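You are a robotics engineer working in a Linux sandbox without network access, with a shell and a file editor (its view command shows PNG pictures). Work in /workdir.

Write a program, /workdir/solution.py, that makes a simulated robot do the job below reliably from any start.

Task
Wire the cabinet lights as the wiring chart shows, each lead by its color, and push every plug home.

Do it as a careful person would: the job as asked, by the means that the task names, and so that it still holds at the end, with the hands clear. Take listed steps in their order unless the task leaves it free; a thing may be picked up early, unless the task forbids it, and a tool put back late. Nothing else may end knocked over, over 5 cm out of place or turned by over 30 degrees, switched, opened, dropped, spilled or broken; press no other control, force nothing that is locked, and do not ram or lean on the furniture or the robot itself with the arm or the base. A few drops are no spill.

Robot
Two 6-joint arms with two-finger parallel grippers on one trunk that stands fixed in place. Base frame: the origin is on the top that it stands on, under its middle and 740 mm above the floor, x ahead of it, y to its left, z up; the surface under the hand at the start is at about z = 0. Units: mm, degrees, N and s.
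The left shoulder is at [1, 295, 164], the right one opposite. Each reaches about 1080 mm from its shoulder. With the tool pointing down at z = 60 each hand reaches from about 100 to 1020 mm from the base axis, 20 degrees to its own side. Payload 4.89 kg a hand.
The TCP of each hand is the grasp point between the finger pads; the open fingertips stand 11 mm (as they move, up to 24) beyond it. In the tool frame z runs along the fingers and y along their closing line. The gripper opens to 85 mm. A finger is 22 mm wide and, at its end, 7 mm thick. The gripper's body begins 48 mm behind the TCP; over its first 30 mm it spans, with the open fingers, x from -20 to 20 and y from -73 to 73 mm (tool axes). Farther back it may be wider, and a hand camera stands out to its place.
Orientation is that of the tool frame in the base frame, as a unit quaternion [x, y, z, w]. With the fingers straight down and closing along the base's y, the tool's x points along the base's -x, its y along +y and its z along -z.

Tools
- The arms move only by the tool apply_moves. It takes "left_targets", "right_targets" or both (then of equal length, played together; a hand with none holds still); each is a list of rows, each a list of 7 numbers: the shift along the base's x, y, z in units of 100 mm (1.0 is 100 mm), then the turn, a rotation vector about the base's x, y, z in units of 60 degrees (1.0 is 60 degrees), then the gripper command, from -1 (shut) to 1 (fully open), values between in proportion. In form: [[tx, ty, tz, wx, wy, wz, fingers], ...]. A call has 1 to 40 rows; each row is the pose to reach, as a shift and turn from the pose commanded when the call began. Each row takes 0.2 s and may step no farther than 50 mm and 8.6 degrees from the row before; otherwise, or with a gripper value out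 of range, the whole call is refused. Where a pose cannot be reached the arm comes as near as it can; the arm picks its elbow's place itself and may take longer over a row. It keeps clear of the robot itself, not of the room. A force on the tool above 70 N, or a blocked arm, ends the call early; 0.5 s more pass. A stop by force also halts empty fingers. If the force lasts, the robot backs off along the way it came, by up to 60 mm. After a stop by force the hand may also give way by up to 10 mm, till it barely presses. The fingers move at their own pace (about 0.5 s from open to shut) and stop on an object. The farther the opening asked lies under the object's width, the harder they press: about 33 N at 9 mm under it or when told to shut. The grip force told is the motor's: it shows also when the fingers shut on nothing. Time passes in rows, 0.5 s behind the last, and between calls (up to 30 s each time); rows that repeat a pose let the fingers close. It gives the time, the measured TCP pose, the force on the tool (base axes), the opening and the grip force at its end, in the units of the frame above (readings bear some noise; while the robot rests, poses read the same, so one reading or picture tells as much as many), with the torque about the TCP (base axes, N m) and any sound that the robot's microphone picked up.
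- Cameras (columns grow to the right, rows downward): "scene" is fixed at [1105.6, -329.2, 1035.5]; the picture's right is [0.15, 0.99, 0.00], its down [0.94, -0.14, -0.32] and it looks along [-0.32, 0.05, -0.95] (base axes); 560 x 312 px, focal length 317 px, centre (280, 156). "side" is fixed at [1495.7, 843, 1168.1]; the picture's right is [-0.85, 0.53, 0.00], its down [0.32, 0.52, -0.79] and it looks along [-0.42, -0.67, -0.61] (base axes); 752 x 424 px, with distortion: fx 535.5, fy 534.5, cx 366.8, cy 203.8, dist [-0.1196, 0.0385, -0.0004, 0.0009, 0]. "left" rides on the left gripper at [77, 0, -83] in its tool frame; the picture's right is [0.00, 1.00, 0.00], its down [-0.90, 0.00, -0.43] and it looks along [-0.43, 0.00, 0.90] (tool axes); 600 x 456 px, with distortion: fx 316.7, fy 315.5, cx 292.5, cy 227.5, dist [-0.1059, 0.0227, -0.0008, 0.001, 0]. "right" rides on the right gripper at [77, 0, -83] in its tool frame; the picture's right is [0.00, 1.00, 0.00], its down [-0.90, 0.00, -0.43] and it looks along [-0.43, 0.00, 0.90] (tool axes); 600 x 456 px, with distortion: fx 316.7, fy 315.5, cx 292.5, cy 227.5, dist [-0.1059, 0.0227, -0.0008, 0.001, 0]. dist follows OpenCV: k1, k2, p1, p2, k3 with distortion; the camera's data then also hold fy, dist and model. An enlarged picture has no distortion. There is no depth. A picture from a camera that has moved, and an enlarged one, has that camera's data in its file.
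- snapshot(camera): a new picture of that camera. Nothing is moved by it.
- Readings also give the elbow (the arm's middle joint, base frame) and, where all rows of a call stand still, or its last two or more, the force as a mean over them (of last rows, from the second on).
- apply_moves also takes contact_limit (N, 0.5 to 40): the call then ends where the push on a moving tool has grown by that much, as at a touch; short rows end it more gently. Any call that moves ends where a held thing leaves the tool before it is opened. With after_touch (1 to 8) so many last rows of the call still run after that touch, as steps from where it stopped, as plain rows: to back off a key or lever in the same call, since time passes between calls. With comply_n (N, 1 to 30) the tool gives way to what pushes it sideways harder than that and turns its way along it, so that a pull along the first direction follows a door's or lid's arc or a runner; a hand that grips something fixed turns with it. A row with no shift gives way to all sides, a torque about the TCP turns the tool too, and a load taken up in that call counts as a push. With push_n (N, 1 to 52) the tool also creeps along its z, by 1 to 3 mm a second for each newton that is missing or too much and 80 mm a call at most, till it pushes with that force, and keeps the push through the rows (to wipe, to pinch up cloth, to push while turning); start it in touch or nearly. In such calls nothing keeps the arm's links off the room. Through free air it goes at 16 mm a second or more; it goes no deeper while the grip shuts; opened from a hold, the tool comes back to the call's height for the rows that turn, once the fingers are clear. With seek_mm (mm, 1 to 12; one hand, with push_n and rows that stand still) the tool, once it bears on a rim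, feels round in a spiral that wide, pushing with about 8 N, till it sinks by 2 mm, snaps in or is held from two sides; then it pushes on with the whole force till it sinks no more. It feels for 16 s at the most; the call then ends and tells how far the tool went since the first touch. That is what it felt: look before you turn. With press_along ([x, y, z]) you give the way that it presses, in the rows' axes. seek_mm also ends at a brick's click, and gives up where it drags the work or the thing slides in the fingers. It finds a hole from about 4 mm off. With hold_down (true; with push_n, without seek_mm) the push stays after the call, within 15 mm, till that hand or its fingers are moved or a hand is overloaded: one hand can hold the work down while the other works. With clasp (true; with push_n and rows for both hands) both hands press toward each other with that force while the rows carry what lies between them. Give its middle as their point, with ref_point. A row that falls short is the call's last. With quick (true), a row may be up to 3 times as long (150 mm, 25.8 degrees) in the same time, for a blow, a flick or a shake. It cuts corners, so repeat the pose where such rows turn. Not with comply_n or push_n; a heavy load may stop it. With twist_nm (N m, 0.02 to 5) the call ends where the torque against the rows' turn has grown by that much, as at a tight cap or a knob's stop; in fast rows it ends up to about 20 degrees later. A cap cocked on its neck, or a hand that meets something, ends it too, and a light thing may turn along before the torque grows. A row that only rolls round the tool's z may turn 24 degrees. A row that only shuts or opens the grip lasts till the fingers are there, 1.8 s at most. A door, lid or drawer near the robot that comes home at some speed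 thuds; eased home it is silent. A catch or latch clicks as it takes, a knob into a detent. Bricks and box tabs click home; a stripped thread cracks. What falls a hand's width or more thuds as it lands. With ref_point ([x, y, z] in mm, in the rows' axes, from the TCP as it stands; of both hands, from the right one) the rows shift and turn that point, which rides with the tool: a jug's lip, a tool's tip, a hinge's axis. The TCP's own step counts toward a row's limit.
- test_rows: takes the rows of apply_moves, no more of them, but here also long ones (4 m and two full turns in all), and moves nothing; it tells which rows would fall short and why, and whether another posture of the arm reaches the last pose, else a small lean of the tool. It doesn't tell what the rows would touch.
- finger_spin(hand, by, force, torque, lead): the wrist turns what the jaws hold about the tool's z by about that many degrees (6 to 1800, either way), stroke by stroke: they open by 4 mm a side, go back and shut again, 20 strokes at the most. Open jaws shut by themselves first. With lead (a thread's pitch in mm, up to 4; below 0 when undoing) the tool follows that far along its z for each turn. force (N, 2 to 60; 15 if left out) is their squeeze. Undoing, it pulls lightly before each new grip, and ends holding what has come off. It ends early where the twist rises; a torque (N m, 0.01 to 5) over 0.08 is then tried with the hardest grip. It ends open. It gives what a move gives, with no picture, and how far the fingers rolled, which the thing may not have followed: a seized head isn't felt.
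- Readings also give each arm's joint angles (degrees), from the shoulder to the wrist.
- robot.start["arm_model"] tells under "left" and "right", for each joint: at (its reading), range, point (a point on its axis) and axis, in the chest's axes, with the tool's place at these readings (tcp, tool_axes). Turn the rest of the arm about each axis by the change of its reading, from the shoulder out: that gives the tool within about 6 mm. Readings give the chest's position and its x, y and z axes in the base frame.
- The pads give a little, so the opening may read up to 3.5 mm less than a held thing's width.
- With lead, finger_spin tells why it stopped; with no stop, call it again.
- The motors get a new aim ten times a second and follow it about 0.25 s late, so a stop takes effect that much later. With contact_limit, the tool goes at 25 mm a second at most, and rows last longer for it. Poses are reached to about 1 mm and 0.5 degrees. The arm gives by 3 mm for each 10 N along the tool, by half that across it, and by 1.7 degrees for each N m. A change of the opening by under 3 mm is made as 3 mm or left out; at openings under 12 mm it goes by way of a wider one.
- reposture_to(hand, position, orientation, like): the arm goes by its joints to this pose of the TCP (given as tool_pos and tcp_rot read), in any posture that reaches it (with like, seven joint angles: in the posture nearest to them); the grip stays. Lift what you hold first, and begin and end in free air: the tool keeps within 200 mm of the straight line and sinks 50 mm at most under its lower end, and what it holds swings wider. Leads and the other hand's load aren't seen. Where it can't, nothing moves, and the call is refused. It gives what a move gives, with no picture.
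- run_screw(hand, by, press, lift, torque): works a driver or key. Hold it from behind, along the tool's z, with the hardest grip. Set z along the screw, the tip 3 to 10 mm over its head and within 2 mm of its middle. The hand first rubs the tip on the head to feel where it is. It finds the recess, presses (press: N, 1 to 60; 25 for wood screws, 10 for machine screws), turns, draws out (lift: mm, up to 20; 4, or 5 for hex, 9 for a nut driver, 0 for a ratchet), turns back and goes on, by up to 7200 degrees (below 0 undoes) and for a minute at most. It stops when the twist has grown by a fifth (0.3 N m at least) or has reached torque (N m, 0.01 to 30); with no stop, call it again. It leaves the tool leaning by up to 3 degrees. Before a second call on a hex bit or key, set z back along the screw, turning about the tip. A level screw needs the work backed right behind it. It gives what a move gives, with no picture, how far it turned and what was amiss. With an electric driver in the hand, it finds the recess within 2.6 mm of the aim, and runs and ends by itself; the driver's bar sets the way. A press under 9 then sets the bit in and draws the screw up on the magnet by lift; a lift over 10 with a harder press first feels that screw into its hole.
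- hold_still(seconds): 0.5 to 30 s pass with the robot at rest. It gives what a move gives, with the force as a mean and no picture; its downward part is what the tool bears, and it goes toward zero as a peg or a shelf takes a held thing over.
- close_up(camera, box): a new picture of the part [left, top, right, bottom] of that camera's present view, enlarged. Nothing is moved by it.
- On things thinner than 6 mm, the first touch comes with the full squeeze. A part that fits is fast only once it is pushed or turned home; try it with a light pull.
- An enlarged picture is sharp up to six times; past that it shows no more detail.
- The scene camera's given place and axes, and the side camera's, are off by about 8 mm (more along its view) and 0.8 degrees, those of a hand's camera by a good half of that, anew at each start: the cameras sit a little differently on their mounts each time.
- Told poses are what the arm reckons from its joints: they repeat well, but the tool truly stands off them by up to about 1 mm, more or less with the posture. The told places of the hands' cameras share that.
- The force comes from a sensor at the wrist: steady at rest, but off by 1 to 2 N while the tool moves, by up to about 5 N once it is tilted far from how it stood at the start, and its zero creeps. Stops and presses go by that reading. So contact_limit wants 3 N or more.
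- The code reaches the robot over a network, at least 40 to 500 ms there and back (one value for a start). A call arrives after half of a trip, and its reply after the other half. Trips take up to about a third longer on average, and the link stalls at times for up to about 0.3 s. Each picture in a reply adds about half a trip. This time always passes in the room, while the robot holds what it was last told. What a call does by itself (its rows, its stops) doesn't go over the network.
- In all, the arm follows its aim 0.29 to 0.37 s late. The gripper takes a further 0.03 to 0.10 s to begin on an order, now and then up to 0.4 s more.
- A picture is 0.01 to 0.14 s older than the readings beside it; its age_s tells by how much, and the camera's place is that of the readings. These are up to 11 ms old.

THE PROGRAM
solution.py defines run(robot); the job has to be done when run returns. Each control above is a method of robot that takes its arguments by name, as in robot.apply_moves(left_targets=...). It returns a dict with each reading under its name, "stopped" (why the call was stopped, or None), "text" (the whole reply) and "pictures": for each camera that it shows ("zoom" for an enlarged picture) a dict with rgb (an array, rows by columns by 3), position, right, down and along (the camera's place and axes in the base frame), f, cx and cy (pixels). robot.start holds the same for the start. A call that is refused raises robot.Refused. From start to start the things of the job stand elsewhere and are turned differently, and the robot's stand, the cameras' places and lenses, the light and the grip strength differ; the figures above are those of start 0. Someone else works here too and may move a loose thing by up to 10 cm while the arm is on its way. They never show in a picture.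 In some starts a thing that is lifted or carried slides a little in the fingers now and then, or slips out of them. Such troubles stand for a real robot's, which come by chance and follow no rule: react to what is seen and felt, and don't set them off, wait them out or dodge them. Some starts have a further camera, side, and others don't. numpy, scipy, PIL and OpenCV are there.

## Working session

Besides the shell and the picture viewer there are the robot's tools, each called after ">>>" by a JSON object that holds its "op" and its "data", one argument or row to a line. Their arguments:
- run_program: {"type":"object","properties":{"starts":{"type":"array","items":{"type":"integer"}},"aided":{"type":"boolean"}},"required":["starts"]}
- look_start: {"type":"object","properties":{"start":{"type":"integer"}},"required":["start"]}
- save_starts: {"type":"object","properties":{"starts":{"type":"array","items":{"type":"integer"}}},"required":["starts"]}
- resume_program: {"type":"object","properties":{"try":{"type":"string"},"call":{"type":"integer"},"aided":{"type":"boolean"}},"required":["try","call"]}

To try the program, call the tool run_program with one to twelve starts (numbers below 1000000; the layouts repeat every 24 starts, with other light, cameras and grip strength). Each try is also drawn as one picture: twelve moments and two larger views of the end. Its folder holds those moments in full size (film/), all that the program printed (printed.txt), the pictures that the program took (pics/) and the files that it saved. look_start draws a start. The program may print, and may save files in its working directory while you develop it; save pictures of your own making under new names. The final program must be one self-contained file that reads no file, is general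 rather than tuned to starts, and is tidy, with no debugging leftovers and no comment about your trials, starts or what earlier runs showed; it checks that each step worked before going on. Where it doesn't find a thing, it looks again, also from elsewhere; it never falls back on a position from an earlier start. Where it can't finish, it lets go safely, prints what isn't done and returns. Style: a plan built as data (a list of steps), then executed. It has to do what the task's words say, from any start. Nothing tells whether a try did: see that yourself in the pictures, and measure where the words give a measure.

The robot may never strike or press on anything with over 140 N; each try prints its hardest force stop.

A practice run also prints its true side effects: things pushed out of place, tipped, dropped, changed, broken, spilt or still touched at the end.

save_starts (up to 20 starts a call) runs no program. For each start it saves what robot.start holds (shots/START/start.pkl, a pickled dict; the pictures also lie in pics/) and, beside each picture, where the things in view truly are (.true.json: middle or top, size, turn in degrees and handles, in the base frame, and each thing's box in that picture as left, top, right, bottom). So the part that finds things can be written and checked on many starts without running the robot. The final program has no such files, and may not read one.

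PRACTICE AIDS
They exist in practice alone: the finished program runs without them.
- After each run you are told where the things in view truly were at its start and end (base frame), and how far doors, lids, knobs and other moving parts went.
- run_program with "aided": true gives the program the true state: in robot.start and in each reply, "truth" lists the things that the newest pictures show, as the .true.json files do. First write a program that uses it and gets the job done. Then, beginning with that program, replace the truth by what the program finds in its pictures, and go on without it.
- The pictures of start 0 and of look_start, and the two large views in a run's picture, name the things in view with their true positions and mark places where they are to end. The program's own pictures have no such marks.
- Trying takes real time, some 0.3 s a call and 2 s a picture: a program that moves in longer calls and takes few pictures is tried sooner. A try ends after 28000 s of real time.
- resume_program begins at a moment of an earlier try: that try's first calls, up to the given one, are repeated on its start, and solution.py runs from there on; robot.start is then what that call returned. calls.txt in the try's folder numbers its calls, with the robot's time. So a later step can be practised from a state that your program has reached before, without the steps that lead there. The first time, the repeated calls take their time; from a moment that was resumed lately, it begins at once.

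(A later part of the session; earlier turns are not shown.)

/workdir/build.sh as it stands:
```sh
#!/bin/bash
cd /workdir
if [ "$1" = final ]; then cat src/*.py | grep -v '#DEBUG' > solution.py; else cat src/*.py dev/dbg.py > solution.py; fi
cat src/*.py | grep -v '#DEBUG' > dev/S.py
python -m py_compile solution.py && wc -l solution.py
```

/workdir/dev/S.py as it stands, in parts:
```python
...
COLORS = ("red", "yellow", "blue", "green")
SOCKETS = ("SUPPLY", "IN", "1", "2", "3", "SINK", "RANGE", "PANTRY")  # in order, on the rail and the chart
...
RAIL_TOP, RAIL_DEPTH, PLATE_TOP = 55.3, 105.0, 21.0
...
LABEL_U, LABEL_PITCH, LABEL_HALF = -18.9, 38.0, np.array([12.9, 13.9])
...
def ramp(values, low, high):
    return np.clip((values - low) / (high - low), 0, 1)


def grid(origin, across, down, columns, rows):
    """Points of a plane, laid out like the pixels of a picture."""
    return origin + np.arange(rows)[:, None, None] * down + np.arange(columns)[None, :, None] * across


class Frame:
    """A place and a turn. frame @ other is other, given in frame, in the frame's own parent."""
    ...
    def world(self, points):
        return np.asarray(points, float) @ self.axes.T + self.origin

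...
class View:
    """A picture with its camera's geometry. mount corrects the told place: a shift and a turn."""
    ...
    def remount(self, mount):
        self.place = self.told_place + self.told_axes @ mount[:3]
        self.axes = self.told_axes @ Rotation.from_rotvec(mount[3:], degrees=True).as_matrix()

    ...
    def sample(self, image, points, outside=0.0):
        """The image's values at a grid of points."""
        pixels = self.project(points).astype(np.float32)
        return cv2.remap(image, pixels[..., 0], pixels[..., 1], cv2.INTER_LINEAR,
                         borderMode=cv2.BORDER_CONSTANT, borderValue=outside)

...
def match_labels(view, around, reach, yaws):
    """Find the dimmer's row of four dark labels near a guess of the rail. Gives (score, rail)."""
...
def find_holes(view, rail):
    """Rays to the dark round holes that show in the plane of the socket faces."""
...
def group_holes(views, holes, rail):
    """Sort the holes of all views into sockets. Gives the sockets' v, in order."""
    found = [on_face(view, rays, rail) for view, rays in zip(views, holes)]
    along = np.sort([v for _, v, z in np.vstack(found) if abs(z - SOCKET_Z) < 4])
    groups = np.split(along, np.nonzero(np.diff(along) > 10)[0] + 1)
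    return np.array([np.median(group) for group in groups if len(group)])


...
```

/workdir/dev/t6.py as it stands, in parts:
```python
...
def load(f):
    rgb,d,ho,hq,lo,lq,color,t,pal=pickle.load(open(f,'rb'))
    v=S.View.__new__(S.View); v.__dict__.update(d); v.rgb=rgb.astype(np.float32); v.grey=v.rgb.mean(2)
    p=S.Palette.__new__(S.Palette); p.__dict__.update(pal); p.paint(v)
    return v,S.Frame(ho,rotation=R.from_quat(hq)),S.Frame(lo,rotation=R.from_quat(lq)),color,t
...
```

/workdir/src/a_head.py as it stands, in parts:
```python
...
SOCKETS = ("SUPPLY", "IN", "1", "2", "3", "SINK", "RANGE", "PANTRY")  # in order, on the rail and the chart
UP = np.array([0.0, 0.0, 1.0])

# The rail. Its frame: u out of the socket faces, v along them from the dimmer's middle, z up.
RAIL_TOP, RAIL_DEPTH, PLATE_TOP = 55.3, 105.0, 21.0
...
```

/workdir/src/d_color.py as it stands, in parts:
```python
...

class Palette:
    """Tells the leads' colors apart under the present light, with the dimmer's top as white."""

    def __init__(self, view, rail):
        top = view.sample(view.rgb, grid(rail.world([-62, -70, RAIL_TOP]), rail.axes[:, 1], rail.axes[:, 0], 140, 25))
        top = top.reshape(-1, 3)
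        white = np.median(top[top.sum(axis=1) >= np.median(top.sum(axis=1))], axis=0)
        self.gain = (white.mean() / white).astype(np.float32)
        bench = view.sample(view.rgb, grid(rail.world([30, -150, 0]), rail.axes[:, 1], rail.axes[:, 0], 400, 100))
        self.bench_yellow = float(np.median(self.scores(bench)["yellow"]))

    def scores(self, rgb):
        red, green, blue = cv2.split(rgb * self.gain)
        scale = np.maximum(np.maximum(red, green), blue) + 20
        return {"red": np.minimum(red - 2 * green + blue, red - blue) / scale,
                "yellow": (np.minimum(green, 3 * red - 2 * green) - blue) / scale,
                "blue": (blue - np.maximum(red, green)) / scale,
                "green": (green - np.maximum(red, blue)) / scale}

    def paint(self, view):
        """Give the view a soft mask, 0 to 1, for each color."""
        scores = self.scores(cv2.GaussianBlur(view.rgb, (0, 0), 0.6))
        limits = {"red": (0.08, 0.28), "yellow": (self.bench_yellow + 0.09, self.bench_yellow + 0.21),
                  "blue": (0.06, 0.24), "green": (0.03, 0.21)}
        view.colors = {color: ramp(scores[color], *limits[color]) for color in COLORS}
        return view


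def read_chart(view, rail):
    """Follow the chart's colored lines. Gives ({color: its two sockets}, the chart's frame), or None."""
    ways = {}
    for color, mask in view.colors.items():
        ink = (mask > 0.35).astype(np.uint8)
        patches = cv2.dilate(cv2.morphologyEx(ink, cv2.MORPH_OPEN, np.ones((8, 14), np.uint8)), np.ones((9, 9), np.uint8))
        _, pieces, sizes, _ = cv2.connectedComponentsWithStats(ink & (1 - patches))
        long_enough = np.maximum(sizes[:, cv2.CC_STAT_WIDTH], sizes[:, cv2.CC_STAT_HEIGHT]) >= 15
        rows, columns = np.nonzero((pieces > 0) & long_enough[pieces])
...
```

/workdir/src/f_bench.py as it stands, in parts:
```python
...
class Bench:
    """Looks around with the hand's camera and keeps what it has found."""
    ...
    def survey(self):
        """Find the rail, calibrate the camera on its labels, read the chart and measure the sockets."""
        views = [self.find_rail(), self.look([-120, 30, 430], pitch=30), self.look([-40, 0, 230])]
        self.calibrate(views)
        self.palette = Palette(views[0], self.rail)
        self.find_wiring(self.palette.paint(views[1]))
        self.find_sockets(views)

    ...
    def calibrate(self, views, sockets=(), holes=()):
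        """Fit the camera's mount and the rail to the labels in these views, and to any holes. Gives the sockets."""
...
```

```bash
cd /workdir; cat > dev/casts.py <<'EOF'
import cv2,numpy as np,glob,sys
rows=[]
for s in sorted(int(p.split('/')[1]) for p in glob.glob('shots/*')):
    r=[s]
    for cam in ('right','scene'):
        im=cv2.imread(f'shots/{s}/pics/000_{cam}.png')[:,:,::-1].astype(float)
        m=np.median(im.reshape(-1,3),axis=0); g=im.mean(2)
        noise=np.median(np.abs(g-cv2.medianBlur(g.astype(np.uint8),3)))
        r+=[m.mean(),m[0]/m[1],m[2]/m[1],(im.max(2)>250).mean(),np.percentile(np.abs(cv2.Laplacian(cv2.GaussianBlur(g,(0,0),.7),-1)),99)/m.mean()]
    rows.append(r)
A=np.array(rows); med=np.median(A,0); mad=np.median(np.abs(A-med),0)*1.48+[0,0,0,0,.03,0,0,0,0,.03,0]
np.set_printoptions(suppress=True,precision=2,linewidth=170)
print(len(A),'median',med[1:],'\nsd',mad[1:])
for r in A:
    if np.abs((r-med)/mad)[1:].max()>3.5: print(r)
EOF
python dev/casts.py
```

```text
104 median [130.67   1.26   0.67   0.     0.3  133.5    1.28   0.66   0.01   0.47] 
sd [10.61  0.04  0.03  0.03  0.11  6.66  0.03  0.01  0.04  0.13]
[  3.   137.33   1.29   0.65   0.01   0.27 156.     1.26   0.66   0.19   0.31]
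[ 13.   132.     1.23   0.7    0.     0.44 194.33   1.24   0.69   0.47   0.29]
[ 19.   162.67   1.27   0.69   0.19   0.32 123.33   1.29   0.67   0.     0.37]
[ 51.   127.67   2.13   0.45   0.3    0.29 123.     1.24   0.69   0.     0.44]
[ 60.   172.33   1.3    0.67   0.28   0.12 130.33   1.26   0.68   0.01   0.54]
[ 69.   129.33   1.41   0.65   0.     0.47 141.     1.29   0.66   0.01   0.45]
[ 81.   127.     1.28   0.67   0.     0.29 110.     1.25   0.64   0.     0.67]
[ 89.   153.     1.3    0.66   0.1    0.31 133.67   1.15   0.7    0.     0.29]
[ 90.   140.33   1.25   0.67   0.01   0.19 156.67   1.32   0.66   0.21   0.4 ]
[109.   129.33   1.3    0.64   0.     0.16 170.     1.29   0.66   0.22   0.46]
[113.   134.     1.23   0.68   0.     0.4  108.33   1.25   0.65   0.     0.73]
[114.   134.67   1.25   0.67   0.     0.19 160.33   1.31   0.65   0.18   0.45]
```

```bash
cd /workdir && cat > dev/casts.py <<'EOF'
import cv2,numpy as np,glob,sys,os
np.set_printoptions(suppress=True,precision=2,linewidth=170)
picks=[]
for cam in ('right','left','scene','side'):
    rows=[]
    for s in sorted(int(p.split('/')[1]) for p in glob.glob('shots/*')):
        f=f'shots/{s}/pics/000_{cam}.png'
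        if not os.path.exists(f): continue
        im=cv2.imread(f)[:,:,::-1].astype(np.float32)
        m=np.median(im.reshape(-1,3),axis=0); g=im.mean(2)
        noise=np.percentile(np.abs(g-cv2.GaussianBlur(g,(0,0),1.5)),50)
        e1=np.percentile(np.hypot(*np.gradient(g)),99.5); e2=np.percentile(np.hypot(*np.gradient(cv2.GaussianBlur(g,(0,0),2))),99.5)
        rows.append([s,m.mean(),m[0]/m[1],m[2]/m[1],(im.max(2)>250).mean(),noise,e1/e2])
    A=np.array(rows); print(cam,len(A)); print(np.percentile(A[:,1:],[0,2,10,50,90,98,100],axis=0).T)
    for k in (1,2,3,5,6):
        for i in (A[:,k].argmin(),A[:,k].argmax()):
            if (k,i)!=(5,A[:,5].argmin()) and not (k==6 and i==A[:,6].argmax()): picks.append((cam,int(A[i,0]),k))
seen=[];ims=[]
for cam,s,k in picks:
    if (cam,s) in seen or cam in('scene','side') and k in (5,6): continue
    seen.append((cam,s)); im=cv2.resize(cv2.imread(f'shots/{s}/pics/000_{cam}.png'),(240,170),interpolation=cv2.INTER_AREA)
    cv2.putText(im,f'{cam}{s}/{k}',(60,164),0,0.55,(255,255,255),2); ims.append(im)
while len(ims)%6: ims.append(ims[0]*0)
cv2.imwrite('dev/t.png',np.vstack([np.hstack(ims[k:k+6]) for k in range(0,len(ims),6)]))
EOF
python dev/casts.py
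```

```text
right 104
[[107.   107.71 116.67 130.67 143.33 155.19 172.33]
 [  1.16   1.2    1.22   1.26   1.3    1.37   2.13]
 [  0.45   0.62   0.64   0.67   0.71   0.72   0.74]
 [  0.     0.     0.     0.     0.04   0.18   0.3 ]
 [  0.58   0.64   0.76   1.21   1.95   2.29   2.36]
 [  1.96   2.03   2.19   2.79   3.5    3.77   4.11]]
left 104
[[100.67 113.69 121.87 134.   151.37 158.49 193.  ]
 [  1.17   1.21   1.23   1.26   1.3    1.34   1.5 ]
 [  0.57   0.62   0.64   0.66   0.68   0.69   0.82]
 [  0.     0.     0.     0.01   0.03   0.04   0.45]
 [  0.54   0.61   0.71   1.07   1.64   1.81   1.94]
 [  1.76   1.81   2.07   2.56   3.09   3.39   3.71]]
scene 104
[[108.33 116.08 121.17 133.5  148.23 160.11 194.33]
 [  1.15   1.21   1.24   1.28   1.32   1.34   1.34]
 [  0.62   0.63   0.64   0.66   0.69   0.7    0.7 ]
 [  0.     0.     0.     0.01   0.04   0.21   0.47]
 [  1.04   1.05   1.22   1.63   2.06   2.28   2.7 ]
 [  2.8    2.87   2.96   4.09   5.1    5.23   5.35]]
side 104
[[ 90.33 106.71 113.1  124.67 137.67 145.67 204.  ]
 [  1.18   1.23   1.25   1.3    1.32   1.35   1.37]
 [  0.62   0.63   0.64   0.66   0.68   0.69   0.72]
 [  0.     0.     0.     0.     0.01   0.04   0.66]
 [  0.98   1.02   1.17   1.5    2.09   2.43   2.63]
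 [  2.46   2.59   2.79   3.49   4.08   4.35   4.72]]
```

View /workdir/dev/t.png

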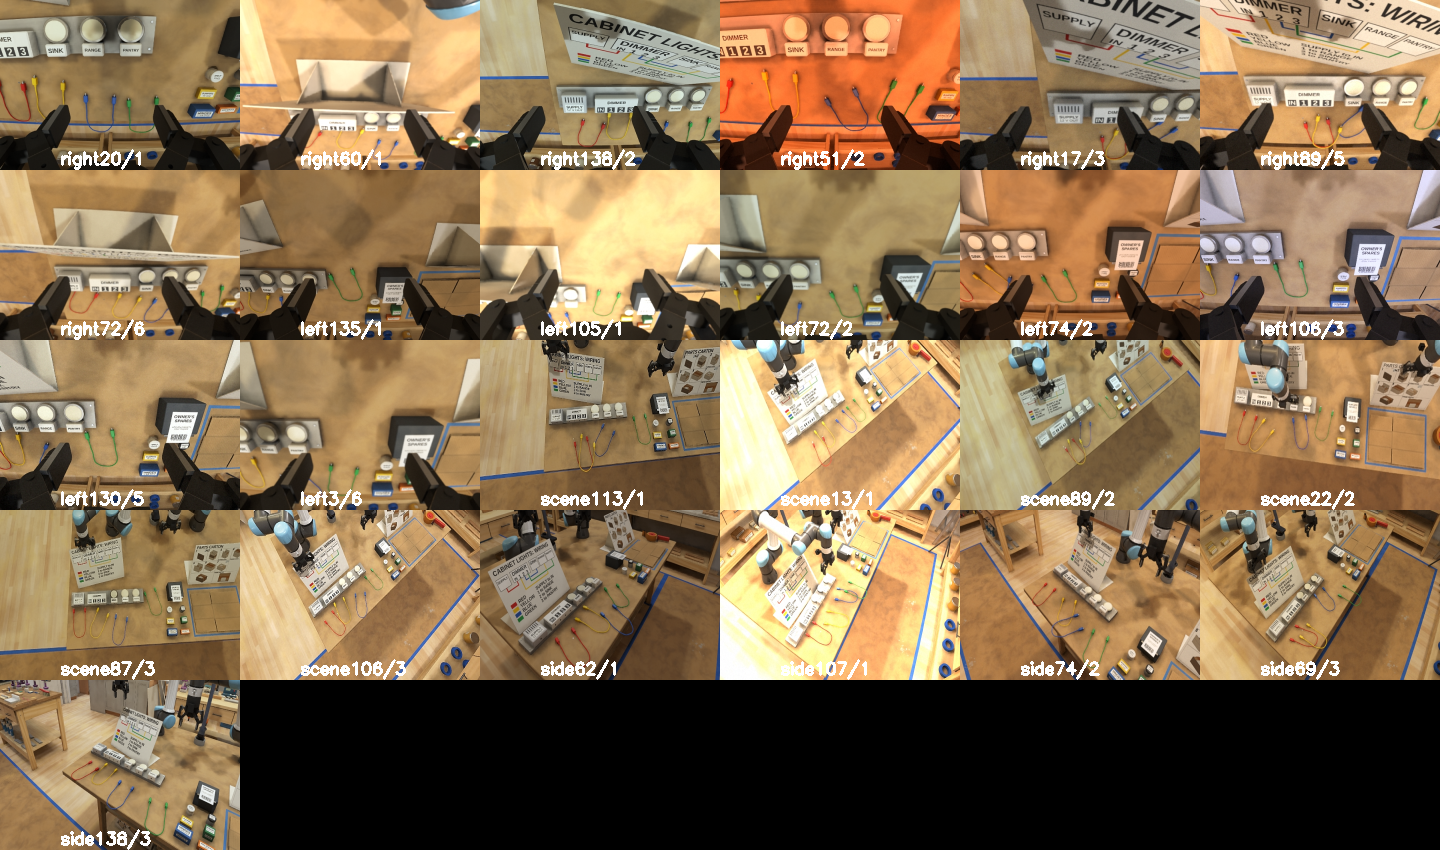

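```bash
cd /workdir && cat > dev/replay.py <<'EOF'
import json,glob,re,cv2,numpy as np,sys
sys.path.insert(0,'/workdir/dev')
import S
np.set_printoptions(suppress=True,precision=2,linewidth=190)
def pictures(run):
    out=[]
    for f in sorted(glob.glob(f'/workdir/runs/{run}/pics/*.png')):
        if '/000_' in f: continue
        d=json.load(open(f[:-4]+'.json')); d['rgb']=cv2.imread(f)[:,:,::-1].copy(); d['zoom']='zoom' in f; d['file']=f; out.append(d)
    return out
def calib(run):
    line=[l for l in open(f'/workdir/runs/{run}/log.txt') if l.startswith('adjusted')][-1]
    g=re.findall(r'\[([^\]]*)\]',line); f=lambda s:np.array(s.split(),float)
    yaw=float(re.search(r'\] (-?[\d.]+) \[[^\]]*\] [\d.]+ \d+$',line.strip()).group(1))
    return f(g[0]),S.Frame(f(g[1]),yaw),f(g[2])
EOF
cat runs/014_start40/pics/$(ls runs/014_start40/pics | grep -m1 -E "^0(0[1-9]|[1-9].)_right.json"); echo; cat > dev/t8.py <<'EOF'
from replay import *
for run in ['015_start51']+[p.split('/')[-1] for p in sorted(glob.glob('/workdir/runs/014*'))]:
    P=pictures(run); m,rail,_=calib(run); v=S.View(P[0],m); out=[]
    def patch(u,vv,z,nv,nu): return v.sample(v.rgb,S.grid(rail.world([u,vv,z]),rail.axes[:,1],rail.axes[:,0],nv,nu)).reshape(-1,3)
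    white=patch(-62,-70,S.RAIL_TOP,140,25); white=white[white.sum(1)>=np.median(white.sum(1))]
    lab=patch(-30,-70,S.RAIL_TOP,140,24); lab=lab[lab.sum(1)<=np.percentile(lab.sum(1),35)]
    allr=patch(-100,-200,40,580,95); allr=allr[(allr.max(1)<245)&(allr.sum(1)>60)]
    fing=v.rgb[400:440,20:90].reshape(-1,3)
    bench=patch(30,-150,0,400,100)
    for a in (white,lab,allr,fing,bench):
        c=np.median(a,0) if a is not allr else np.median(a/a[:,1:2],0)*np.median(a[:,1]); out.append('%3.0f %.2f %.2f'%(c[1],c[0]/c[1],c[2]/c[1]))
    print(run,' | '.join(out))
EOF
cd dev && python t8.py
```

```text
{"position": [604.2, -439.2, 442.2], "right": [0.0029, 1.0, -0.0023], "down": [0.9016, -0.0017, 0.4325], "along": [0.4325, -0.0033, -0.9016], "f": 316.7, "cx": 292.5, "cy": 227.5, "fy": 315.5, "dist": [-0.1059, 0.0227, -0.0008, 0.001, 0], "model": "radial", "age_s": 0.029}
015_start51 189 1.35 0.67 |  54 1.98 0.54 | 109 1.81 0.63 |  19 2.37 0.42 | 116 2.14 0.45
014_start36 255 1.00 0.94 |  79 1.03 0.90 | 169 1.03 0.89 |  37 1.08 0.81 | 153 1.26 0.63
014_start37 255 1.00 1.00 |  98 1.07 0.90 | 184 1.07 0.88 |  33 1.18 0.79 | 176 1.28 0.64
014_start38 241 1.05 0.91 |  79 1.08 0.89 | 159 1.08 0.88 |  26 1.19 0.77 | 142 1.31 0.62
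014_start40 224 0.99 0.94 |  68 1.00 0.94 | 164 1.01 0.91 |  21 1.10 0.76 | 132 1.24 0.65
014_start41 218 1.03 0.92 |  72 1.07 0.90 | 161 1.06 0.89 |  21 1.19 0.76 | 132 1.30 0.63
014_start42 239 1.04 0.94 |  77 1.08 0.90 | 163 1.08 0.89 |  24 1.17 0.79 | 142 1.31 0.64
014_start43 224 1.01 0.94 |  74 1.02 0.93 | 165 1.03 0.89 |  24 1.17 0.75 | 133 1.27 0.63
014_start44 234 1.02 0.94 |  73 1.07 0.91 | 172 1.05 0.90 |  24 1.17 0.79 | 138 1.28 0.64
014_start45 236 1.05 0.93 |  79 1.08 0.90 | 163 1.07 0.90 |  28 1.21 0.75 | 141 1.31 0.65
```

```bash
cd /workdir && python - <<'EOF'
s=open('src/d_color.py').read()
a=s.index('class Palette:'); b=s.index('def read_chart')
s=s[:a]+'''class Palette:
    """Tells the leads' colors apart for this camera and light. The dimmer's dark labels serve as grey."""

    def __init__(self, view, rail):
        along, out = rail.axes[:, 1], rail.axes[:, 0]
        labels = view.sample(view.rgb, grid(rail.world([LABEL_U - 12, -70, RAIL_TOP]), along, out, 140, 24)).reshape(-1, 3)
        grey = labels[labels.sum(axis=1) <= np.percentile(labels.sum(axis=1), 35)].mean(axis=0)
        self.gain = (grey.mean() / grey).astype(np.float32)
        bench = view.sample(view.rgb, grid(rail.world([20, -120, 0]), along, out, 240, 60))
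        self.bench_yellow = float(np.median(self.scores(bench)["yellow"]))

    def scores(self, rgb):
        """How red, yellow, blue and green each pixel is. A burnt-out channel is at least as bright as its neighbor."""
        (red, green, blue), burnt = cv2.split(rgb * self.gain), np.moveaxis(rgb > 245, -1, 0)
        green = np.maximum(green, blue * burnt[1])
        red, blue = np.maximum(red, green * burnt[0]), np.maximum(blue, green * burnt[2])
        scale = np.maximum(np.maximum(red, green), blue) + 20
        return {"red": np.minimum(red - 2 * green + blue, red - blue) / scale,
                "yellow": (np.minimum(green, 3 * red - 2 * green) - blue) / np.maximum(green + 20, 0.7 * scale),
                "blue": (blue - np.maximum(red, green)) / scale,
                "green": (green - np.maximum(red, blue)) / scale}

    def paint(self, view):
        """Give the view a soft mask, 0 to 1, for each color."""
        scores = self.scores(cv2.GaussianBlur(view.rgb, (0, 0), 0.6))
        limits = {"red": (0.08, 0.28), "yellow": (self.bench_yellow + 0.11, self.bench_yellow + 0.26),
                  "blue": (0.08, 0.26), "green": (0.04, 0.22)}
        view.colors = {color: ramp(scores[color], *limits[color]) for color in COLORS}
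        return view


'''+s[b:]
open('src/d_color.py','w').write(s)
s=open('src/f_bench.py').read()
s=s.replace("self.palette = Palette(views[0], self.rail)","self.palette = Palette(views[2], self.rail)")
open('src/f_bench.py','w').write(s)
EOF
./build.sh; cat > dev/degrade.py <<'EOF'
from replay import *
DEG={'none':((1,1,1),0,0),'orange':((1.5,.8,.47),0,0),'x1.45':((1.45,)*3,0,0),'x1.75':((1.75,)*3,0,0),'blue':((.9,1,1.35),0,0),'blue2':((.55,.9,1.6),0,0),
 'green':((.8,1.25,.85),0,0),'magenta':((1.25,.8,1.3),0,0),'yellow':((1.2,1.2,.6),0,0),'dark':((.55,)*3,0,2.5),'blur':((1,1,1),1.4,1),'blurx1.45':((1.45,)*3,1.1,1),'noise':((1,1,1),0,7)}
def degrade(p,name,norm=1.0):
    g,b,n=DEG[name]; im=p['rgb'].astype(np.float32)
    if name!='none': im=im*norm
    if b: im=cv2.GaussianBlur(im,(0,0),b)
    im=im*np.array(g,np.float32)
    if n: im=im+np.random.default_rng(0).normal(0,n,im.shape)
    return dict(p,rgb=np.clip(im,0,255).round().astype(np.uint8))
def norm_of(P):
    return 138/np.median(P[0]['rgb'][150:250,:,1])
EOF
cat > dev/t9.py <<'EOF'
from degrade import *
class Arm: pass
def survey(P,name,rail0):
    n=norm_of(P); V=[S.View(degrade(p,name,n),np.zeros(6)) for p in P[:6]]
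    b=S.Bench(None,None); out=''
    score,b.rail=S.match_labels(V[0],S.Frame(rail0.origin+[40,-50,0]),(100,120),np.arange(-4,5,2)); out+='rail %.2f '%score
    try:
        b.calibrate(V[:3]); b.palette=S.Palette(V[2],b.rail)
        r=S.read_chart(b.palette.paint(V[1]),b.rail)
        out+='by %.2f chart '%b.palette.bench_yellow+('NONE' if r is None else ('ok' if r[0]=={'red':[0,1],'yellow':[2,6],'blue':[3,5],'green':[4,7]} else 'WRONG')+' %s %.1f'%(r[1].origin[:2].round(),r[1].yaw))
        for v in V[3:]: v.remount(b.mount)
        b.calibrate(V); holes=[S.find_holes(v,b.rail) for v in V[3:]]; so=S.group_holes(V[3:],holes,b.rail)
        out+=' holes %s'%[len(h) for h in holes]
        if len(so)==8:
            so=b.calibrate(V,so,list(zip(V[3:],holes))); out+=' rail %s sock %s'%(b.rail.origin[:2],(b.rail.origin[1]+so[[0,3,7]]))
        else: out+=' SOCKETS %d'%len(so)
    except S.Trouble as t: out+=' TROUBLE %s'%t
    return out
if __name__=='__main__':
  for run in sys.argv[2:]:
    P=pictures(run); m,rail,_=calib(run); print(run)
    for name in (DEG if sys.argv[1]=='all' else sys.argv[1].split(',')): print('  %-10s'%name,survey(P,name,rail),flush=True)
EOF
cd dev && (python t9.py all 014_start40 014_start44 > o1.txt & python t9.py all 014_start41 012_start27 > o2.txt; wait; cat o1.txt o2.txt; python t9.py none 015_start51)
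```

```text
1231 solution.py
014_start40
  none       rail 0.83 by 0.26 chart ok [ 456. -433.] 10.0 holes [4, 5, 3] rail [ 743.09 -474.98] sock [-629.52 -456.04 -139.71]
  orange     rail 0.83 by 0.26 chart ok [ 456. -433.] 10.0 holes [4, 5, 3] rail [ 743.08 -474.98] sock [-629.55 -456.03 -139.7 ]
  x1.45      rail 0.82 by 0.28 chart ok [ 456. -433.] 9.9 holes [4, 5, 3] rail [ 743.09 -474.97] sock [-629.55 -456.03 -139.69]
  x1.75      rail 0.81 by 0.28 chart ok [ 457. -434.] 9.4 holes [4, 5, 3] rail [ 743.07 -474.97] sock [-629.57 -456.03 -139.68]
  blue       rail 0.82 by 0.27 chart ok [ 456. -433.] 10.0 holes [4, 5, 3] rail [ 743.09 -474.98] sock [-629.52 -456.04 -139.7 ]
  blue2      rail 0.82 by 0.26 chart ok [ 456. -433.] 10.0 holes [4, 5, 3] rail [ 743.09 -474.97] sock [-629.54 -456.04 -139.7 ]
  green      rail 0.82 by 0.26 chart ok [ 456. -433.] 9.5 holes [4, 5, 3] rail [ 743.09 -474.98] sock [-629.53 -456.03 -139.7 ]
  magenta    rail 0.82 by 0.27 chart ok [ 456. -433.] 10.0 holes [4, 5, 3] rail [ 743.09 -474.98] sock [-629.52 -456.03 -139.7 ]
  yellow     rail 0.83 by 0.26 chart ok [ 456. -433.] 10.0 holes [4, 5, 3] rail [ 743.09 -474.98] sock [-629.54 -456.04 -139.71]
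  dark       rail 0.83 by 0.24 chart ok [ 456. -433.] 9.5 holes [4, 5, 3] rail [ 743.1  -474.99] sock [-629.52 -456.04 -139.75]
  blur       rail 0.76 by 0.26 chart ok [ 457. -433.] 9.5 holes [4, 5, 3] rail [ 743.07 -474.99] sock [-629.57 -456.09 -139.74]
  blurx1.45  rail 0.73 by 0.27 chart ok [ 457. -433.] 9.9 holes [4, 5, 3] rail [ 743.1  -474.98] sock [-629.59 -456.02 -139.69]
  noise      rail 0.82 by 0.27 chart ok [ 456. -432.] 10.0 holes [4, 5, 3] rail [ 743.09 -474.99] sock [-629.55 -456.02 -139.73]
014_start44
  none       rail 0.81 by 0.26 chart ok [ 324. -579.] -11.0 holes [4, 5, 3] rail [ 641.44 -574.47] sock [-729.19 -555.42 -239.3 ]
  orange     rail 0.79 by 0.25 chart ok [ 325. -579.] -11.0 holes [4, 5, 3] rail [ 641.44 -574.44] sock [-729.22 -555.38 -239.26]
  x1.45      rail 0.77 by 0.27 chart ok [ 325. -579.] -11.0 holes [4, 5, 3] rail [ 641.45 -574.42] sock [-729.25 -555.38 -239.26]
  x1.75      rail 0.74 by 0.27 chart ok [ 323. -578.] -11.9 holes [4, 5, 3] rail [ 641.41 -574.43] sock [-729.28 -555.32 -239.2 ]
  blue       rail 0.80 by 0.25 chart ok [ 324. -579.] -11.0 holes [4, 5, 3] rail [ 641.45 -574.45] sock [-729.2  -555.42 -239.3 ]
  blue2      rail 0.79 by 0.26 chart ok [ 325. -579.] -11.0 holes [4, 5, 3] rail [ 641.45 -574.45] sock [-729.21 -555.39 -239.29]
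  green      rail 0.80 by 0.25 chart ok [ 324. -579.] -11.0 holes [4, 5, 3] rail [ 641.46 -574.45] sock [-729.2  -555.42 -239.3 ]
  magenta    rail 0.80 by 0.26 chart ok [ 325. -579.] -11.0 holes [4, 5, 3] rail [ 641.46 -574.44] sock [-729.22 -555.42 -239.3 ]
  yellow     rail 0.80 by 0.26 chart ok [ 325. -579.] -11.0 holes [4, 5, 3] rail [ 641.45 -574.45] sock [-729.21 -555.41 -239.29]
  dark       rail 0.81 by 0.23 chart ok [ 324. -579.] -11.0 holes [4, 5, 3] rail [ 641.47 -574.44] sock [-729.17 -555.5  -239.38]
  blur       rail 0.76 by 0.26 chart ok [ 325. -579.] -11.0 holes [4, 5, 3] rail [ 641.44 -574.44] sock [-729.23 -555.46 -239.34]
  blurx1.45  rail 0.71 by 0.27 chart ok [ 323. -578.] -11.7 holes [4, 5, 3] rail [ 641.43 -574.44] sock [-729.27 -555.35 -239.23]
  noise      rail 0.81 by 0.26 chart ok [ 324. -579.] -11.0 holes [4, 5, 3] rail [ 641.45 -574.46] sock [-729.17 -555.45 -239.32]
014_start41
  none       rail 0.81 by 0.26 chart ok [ 435. -450.] -14.0 holes [4, 5, 4] rail [ 741.26 -474.83] sock [-629.49 -455.51 -139.21]
  orange     rail 0.79 by 0.26 chart ok [ 435. -450.] -14.0 holes [4, 5, 4] rail [ 741.26 -474.82] sock [-629.52 -455.5  -139.2 ]
  x1.45      rail 0.78 by 0.27 chart ok [ 435. -450.] -14.0 holes [4, 5, 4] rail [ 741.27 -474.81] sock [-629.52 -455.49 -139.2 ]
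  x1.75      rail 0.74 by 0.27 chart ok [ 436. -449.] -14.0 holes [4, 5, 4] rail [ 741.27 -474.8 ] sock [-629.57 -455.49 -139.18]
  blue       rail 0.80 by 0.26 chart ok [ 435. -450.] -14.0 holes [4, 5, 4] rail [ 741.26 -474.84] sock [-629.49 -455.51 -139.21]
  blue2      rail 0.80 by 0.25 chart ok [ 435. -450.] -14.0 holes [4, 5, 5] rail [ 741.28 -474.83] sock [-629.48 -455.5  -139.26]
  green      rail 0.80 by 0.26 chart ok [ 435. -450.] -14.0 holes [4, 5, 4] rail [ 741.26 -474.84] sock [-629.49 -455.5  -139.2 ]
  magenta    rail 0.80 by 0.26 chart ok [ 435. -450.] -14.0 holes [4, 5, 4] rail [ 741.26 -474.84] sock [-629.49 -455.5  -139.21]
  yellow     rail 0.80 by 0.26 chart ok [ 435. -450.] -14.0 holes [4, 5, 4] rail [ 741.26 -474.84] sock [-629.49 -455.5  -139.21]
  dark       rail 0.81 by 0.23 chart ok [ 435. -450.] -14.0 holes [4, 5, 4] rail [ 741.32 -474.78] sock [-629.48 -455.61 -139.36]
  blur       rail 0.75 by 0.26 chart ok [ 436. -450.] -13.5 holes [4, 5, 3] rail [ 741.23 -474.8 ] sock [-629.56 -455.55 -139.23]
  blurx1.45  rail 0.71 by 0.27 chart ok [ 436. -449.] -14.0 holes [4, 5, 3] rail [ 741.27 -474.8 ] sock [-629.54 -455.49 -139.18]
  noise      rail 0.81 by 0.26 chart ok [ 435. -450.] -14.0 holes [4, 5, 4] rail [ 741.25 -474.84] sock [-629.49 -455.48 -139.2 ]
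012_start27
  none       rail 0.82 by 0.26 chart ok [ 350. -487.] -0.4 holes [4, 5, 3] rail [ 640.82 -525.12] sock [-679.6  -505.85 -190.13]
  orange     rail 0.81 by 0.26 chart ok [ 351. -487.] -0.4 holes [4, 5, 3] rail [ 640.83 -525.1 ] sock [-679.59 -505.83 -190.11]
  x1.45      rail 0.80 by 0.27 chart ok [ 351. -487.] -0.9 holes [4, 5, 3] rail [ 640.83 -525.08] sock [-679.62 -505.84 -190.13]
  x1.75      rail 0.78 by 0.28 chart ok [ 351. -488.] -1.0 holes [4, 5, 3] rail [ 640.83 -525.07] sock [-679.65 -505.82 -190.11]
  blue       rail 0.82 by 0.26 chart ok [ 350. -487.] -0.4 holes [4, 5, 3] rail [ 640.82 -525.11] sock [-679.61 -505.85 -190.13]
  blue2      rail 0.82 by 0.26 chart ok [ 350. -487.] -0.4 holes [4, 5, 3] rail [ 640.83 -525.1 ] sock [-679.61 -505.85 -190.13]
  green      rail 0.82 by 0.25 chart ok [ 350. -487.] -0.4 holes [4, 5, 3] rail [ 640.82 -525.11] sock [-679.6  -505.85 -190.13]
  magenta    rail 0.82 by 0.26 chart ok [ 350. -487.] -0.4 holes [4, 5, 3] rail [ 640.82 -525.1 ] sock [-679.6  -505.85 -190.13]
  yellow     rail 0.82 by 0.26 chart ok [ 350. -487.] -0.4 holes [4, 5, 3] rail [ 640.82 -525.11] sock [-679.6  -505.85 -190.13]
  dark       rail 0.82 by 0.23 chart ok [ 350. -487.] -0.9 holes [4, 5, 3] rail [ 640.88 -525.06] sock [-679.54 -505.99 -190.26]
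  blur       rail 0.76 by 0.26 chart ok [ 350. -487.] -0.4 holes [4, 5, 3] rail [ 640.81 -525.09] sock [-679.61 -505.9  -190.15]
  blurx1.45  rail 0.73 by 0.27 chart ok [ 351. -487.] -0.5 holes [4, 5, 3] rail [ 640.85 -525.09] sock [-679.59 -505.83 -190.12]
  noise      rail 0.82 by 0.26 chart ok [ 350. -487.] -0.4 holes [4, 5, 3] rail [ 640.82 -525.11] sock [-679.53 -505.89 -190.11]
015_start51
  none       rail 0.82 by 0.16 chart NONE holes [0, 0, 0] SOCKETS 0
```

```bash
cd /workdir/dev && cat > t10.py <<'EOF'
from degrade import *
run=sys.argv[1]; P=pictures(run); m,rail,_=calib(run)
V=[S.View(p,m) for p in P]; pal=S.Palette(V[2],rail); print(pal.__dict__)
def show(v):
    pal.paint(v); c=v.colors
    mask=np.clip(c['red'][...,None]*[255,0,0]+c['yellow'][...,None]*[255,255,0]+c['blue'][...,None]*[60,60,255]+c['green'][...,None]*[0,255,0],0,255)
    return np.vstack([np.clip(v.rgb*pal.gain*0.85,0,255),mask])
cv2.imwrite('t.png',np.hstack([show(V[int(k)]) for k in sys.argv[2:]]).astype(np.uint8)[:,:,::-1])
EOF
python t10.py 015_start51 1 2; python - <<'EOF'
import cv2,numpy as np
im=cv2.imread('/workdir/runs/015_start51/pics/007_right.png')[:,:,::-1].astype(float)
for n,(x,y) in dict(paper=(450,170),shadow=(110,130),darktext=(165,175),bench=(520,200),benchdark=(300,250),floor=(40,200),white=(250,300),finger=(60,420)).items(): print(n,im[y-2:y+3,x-2:x+3].mean((0,1)).round())
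print(im[145:156,300])
EOF
```

```text
{'gain': array([0.59, 1.2 , 2.18], dtype=float32), 'bench_yellow': 0.16025523841381073}
paper [255. 150.  97.]
shadow [171.  86.  47.]
darktext [241. 140.  91.]
bench [224. 107.  51.]
benchdark [214.  99.  43.]
floor [255. 154.  81.]
white [254. 190. 130.]
finger [26.  8.  2.]
[[238. 128.  80.]
 [240. 131.  81.]
 [244. 132.  80.]
 [251. 134.  75.]
 [248. 123.  46.]
 [248. 114.  22.]
 [250. 113.  17.]
 [246. 114.  30.]
 [255. 135.  69.]
 [255. 143.  87.]
 [255. 145.  92.]]
```

View /workdir/dev/t.png

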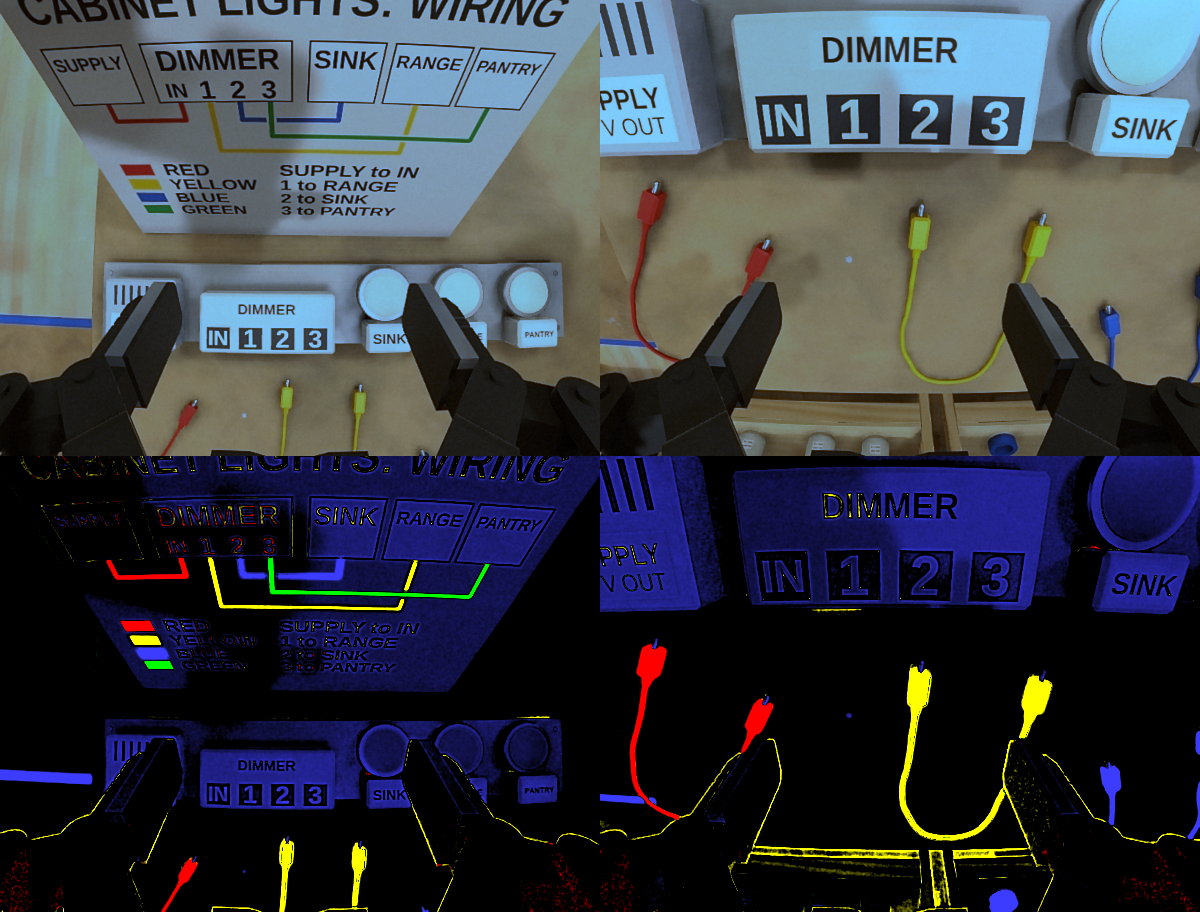

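```bash
cd /workdir && python - <<'EOF'
def sub(path, old, new):
    s=open(path).read()
    assert s.count(old)==1,(path,old,s.count(old))
    open(path,'w').write(s.replace(old,new))
p='src/d_color.py'
sub(p,'''The dimmer's dark labels serve as grey."""''','''The rail, where it isn't burnt out, serves as grey."""''')
sub(p,'''        labels = view.sample(view.rgb, grid(rail.world([LABEL_U - 12, -70, RAIL_TOP]), along, out, 140, 24)).reshape(-1, 3)
        grey = labels[labels.sum(axis=1) <= np.percentile(labels.sum(axis=1), 35)].mean(axis=0)
        self.gain = (grey.mean() / grey).astype(np.float32)
''','''        top = view.sample(view.rgb, grid(rail.world([15 - RAIL_DEPTH, -180, 40]), along, out, 460, 85)).reshape(-1, 3)
        sound = (top < BURNT) & (top[:, 1:2] < BURNT)
        self.gain = (np.sum(top[:, 1:2] * sound, axis=0) / np.sum(top * sound, axis=0)).astype(np.float32)
''')
sub(p,"rgb > 245","rgb > BURNT")
sub(p,'''"blue": (0.08, 0.26), "green": (0.04, 0.22)}''','''"blue": (0.08, 0.25), "green": (0.03, 0.21)}''')
sub('src/a_head.py',"UP = np.array([0.0, 0.0, 1.0])\n","UP = np.array([0.0, 0.0, 1.0])\nBURNT = 245  # a color channel that reads more may be cut off\n")
sub('src/f_bench.py',"Palette(views[2], self.rail)","Palette(views[0], self.rail)")
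EOF
./build.sh; cd dev; sed -i 's/Palette(V\[2\]/Palette(V[0]/' t9.py t10.py
python - <<'EOF'
s=open('degrade.py').read()
s=s.replace("im=im*np.array(g,np.float32)","im=(im+22)*np.array(g,np.float32)-22")
open('degrade.py','w').write(s)
EOF
python t10.py 015_start51 1 2; python t9.py none 015_start51
```

```text
1232 solution.py
{'gain': array([0.56, 1.  , 1.53], dtype=float32), 'bench_yellow': 0.2671310603618622}
015_start51
  none       rail 0.82 by 0.27 chart ok [ 350. -491.] -1.1 holes [0, 0, 0] SOCKETS 0
```

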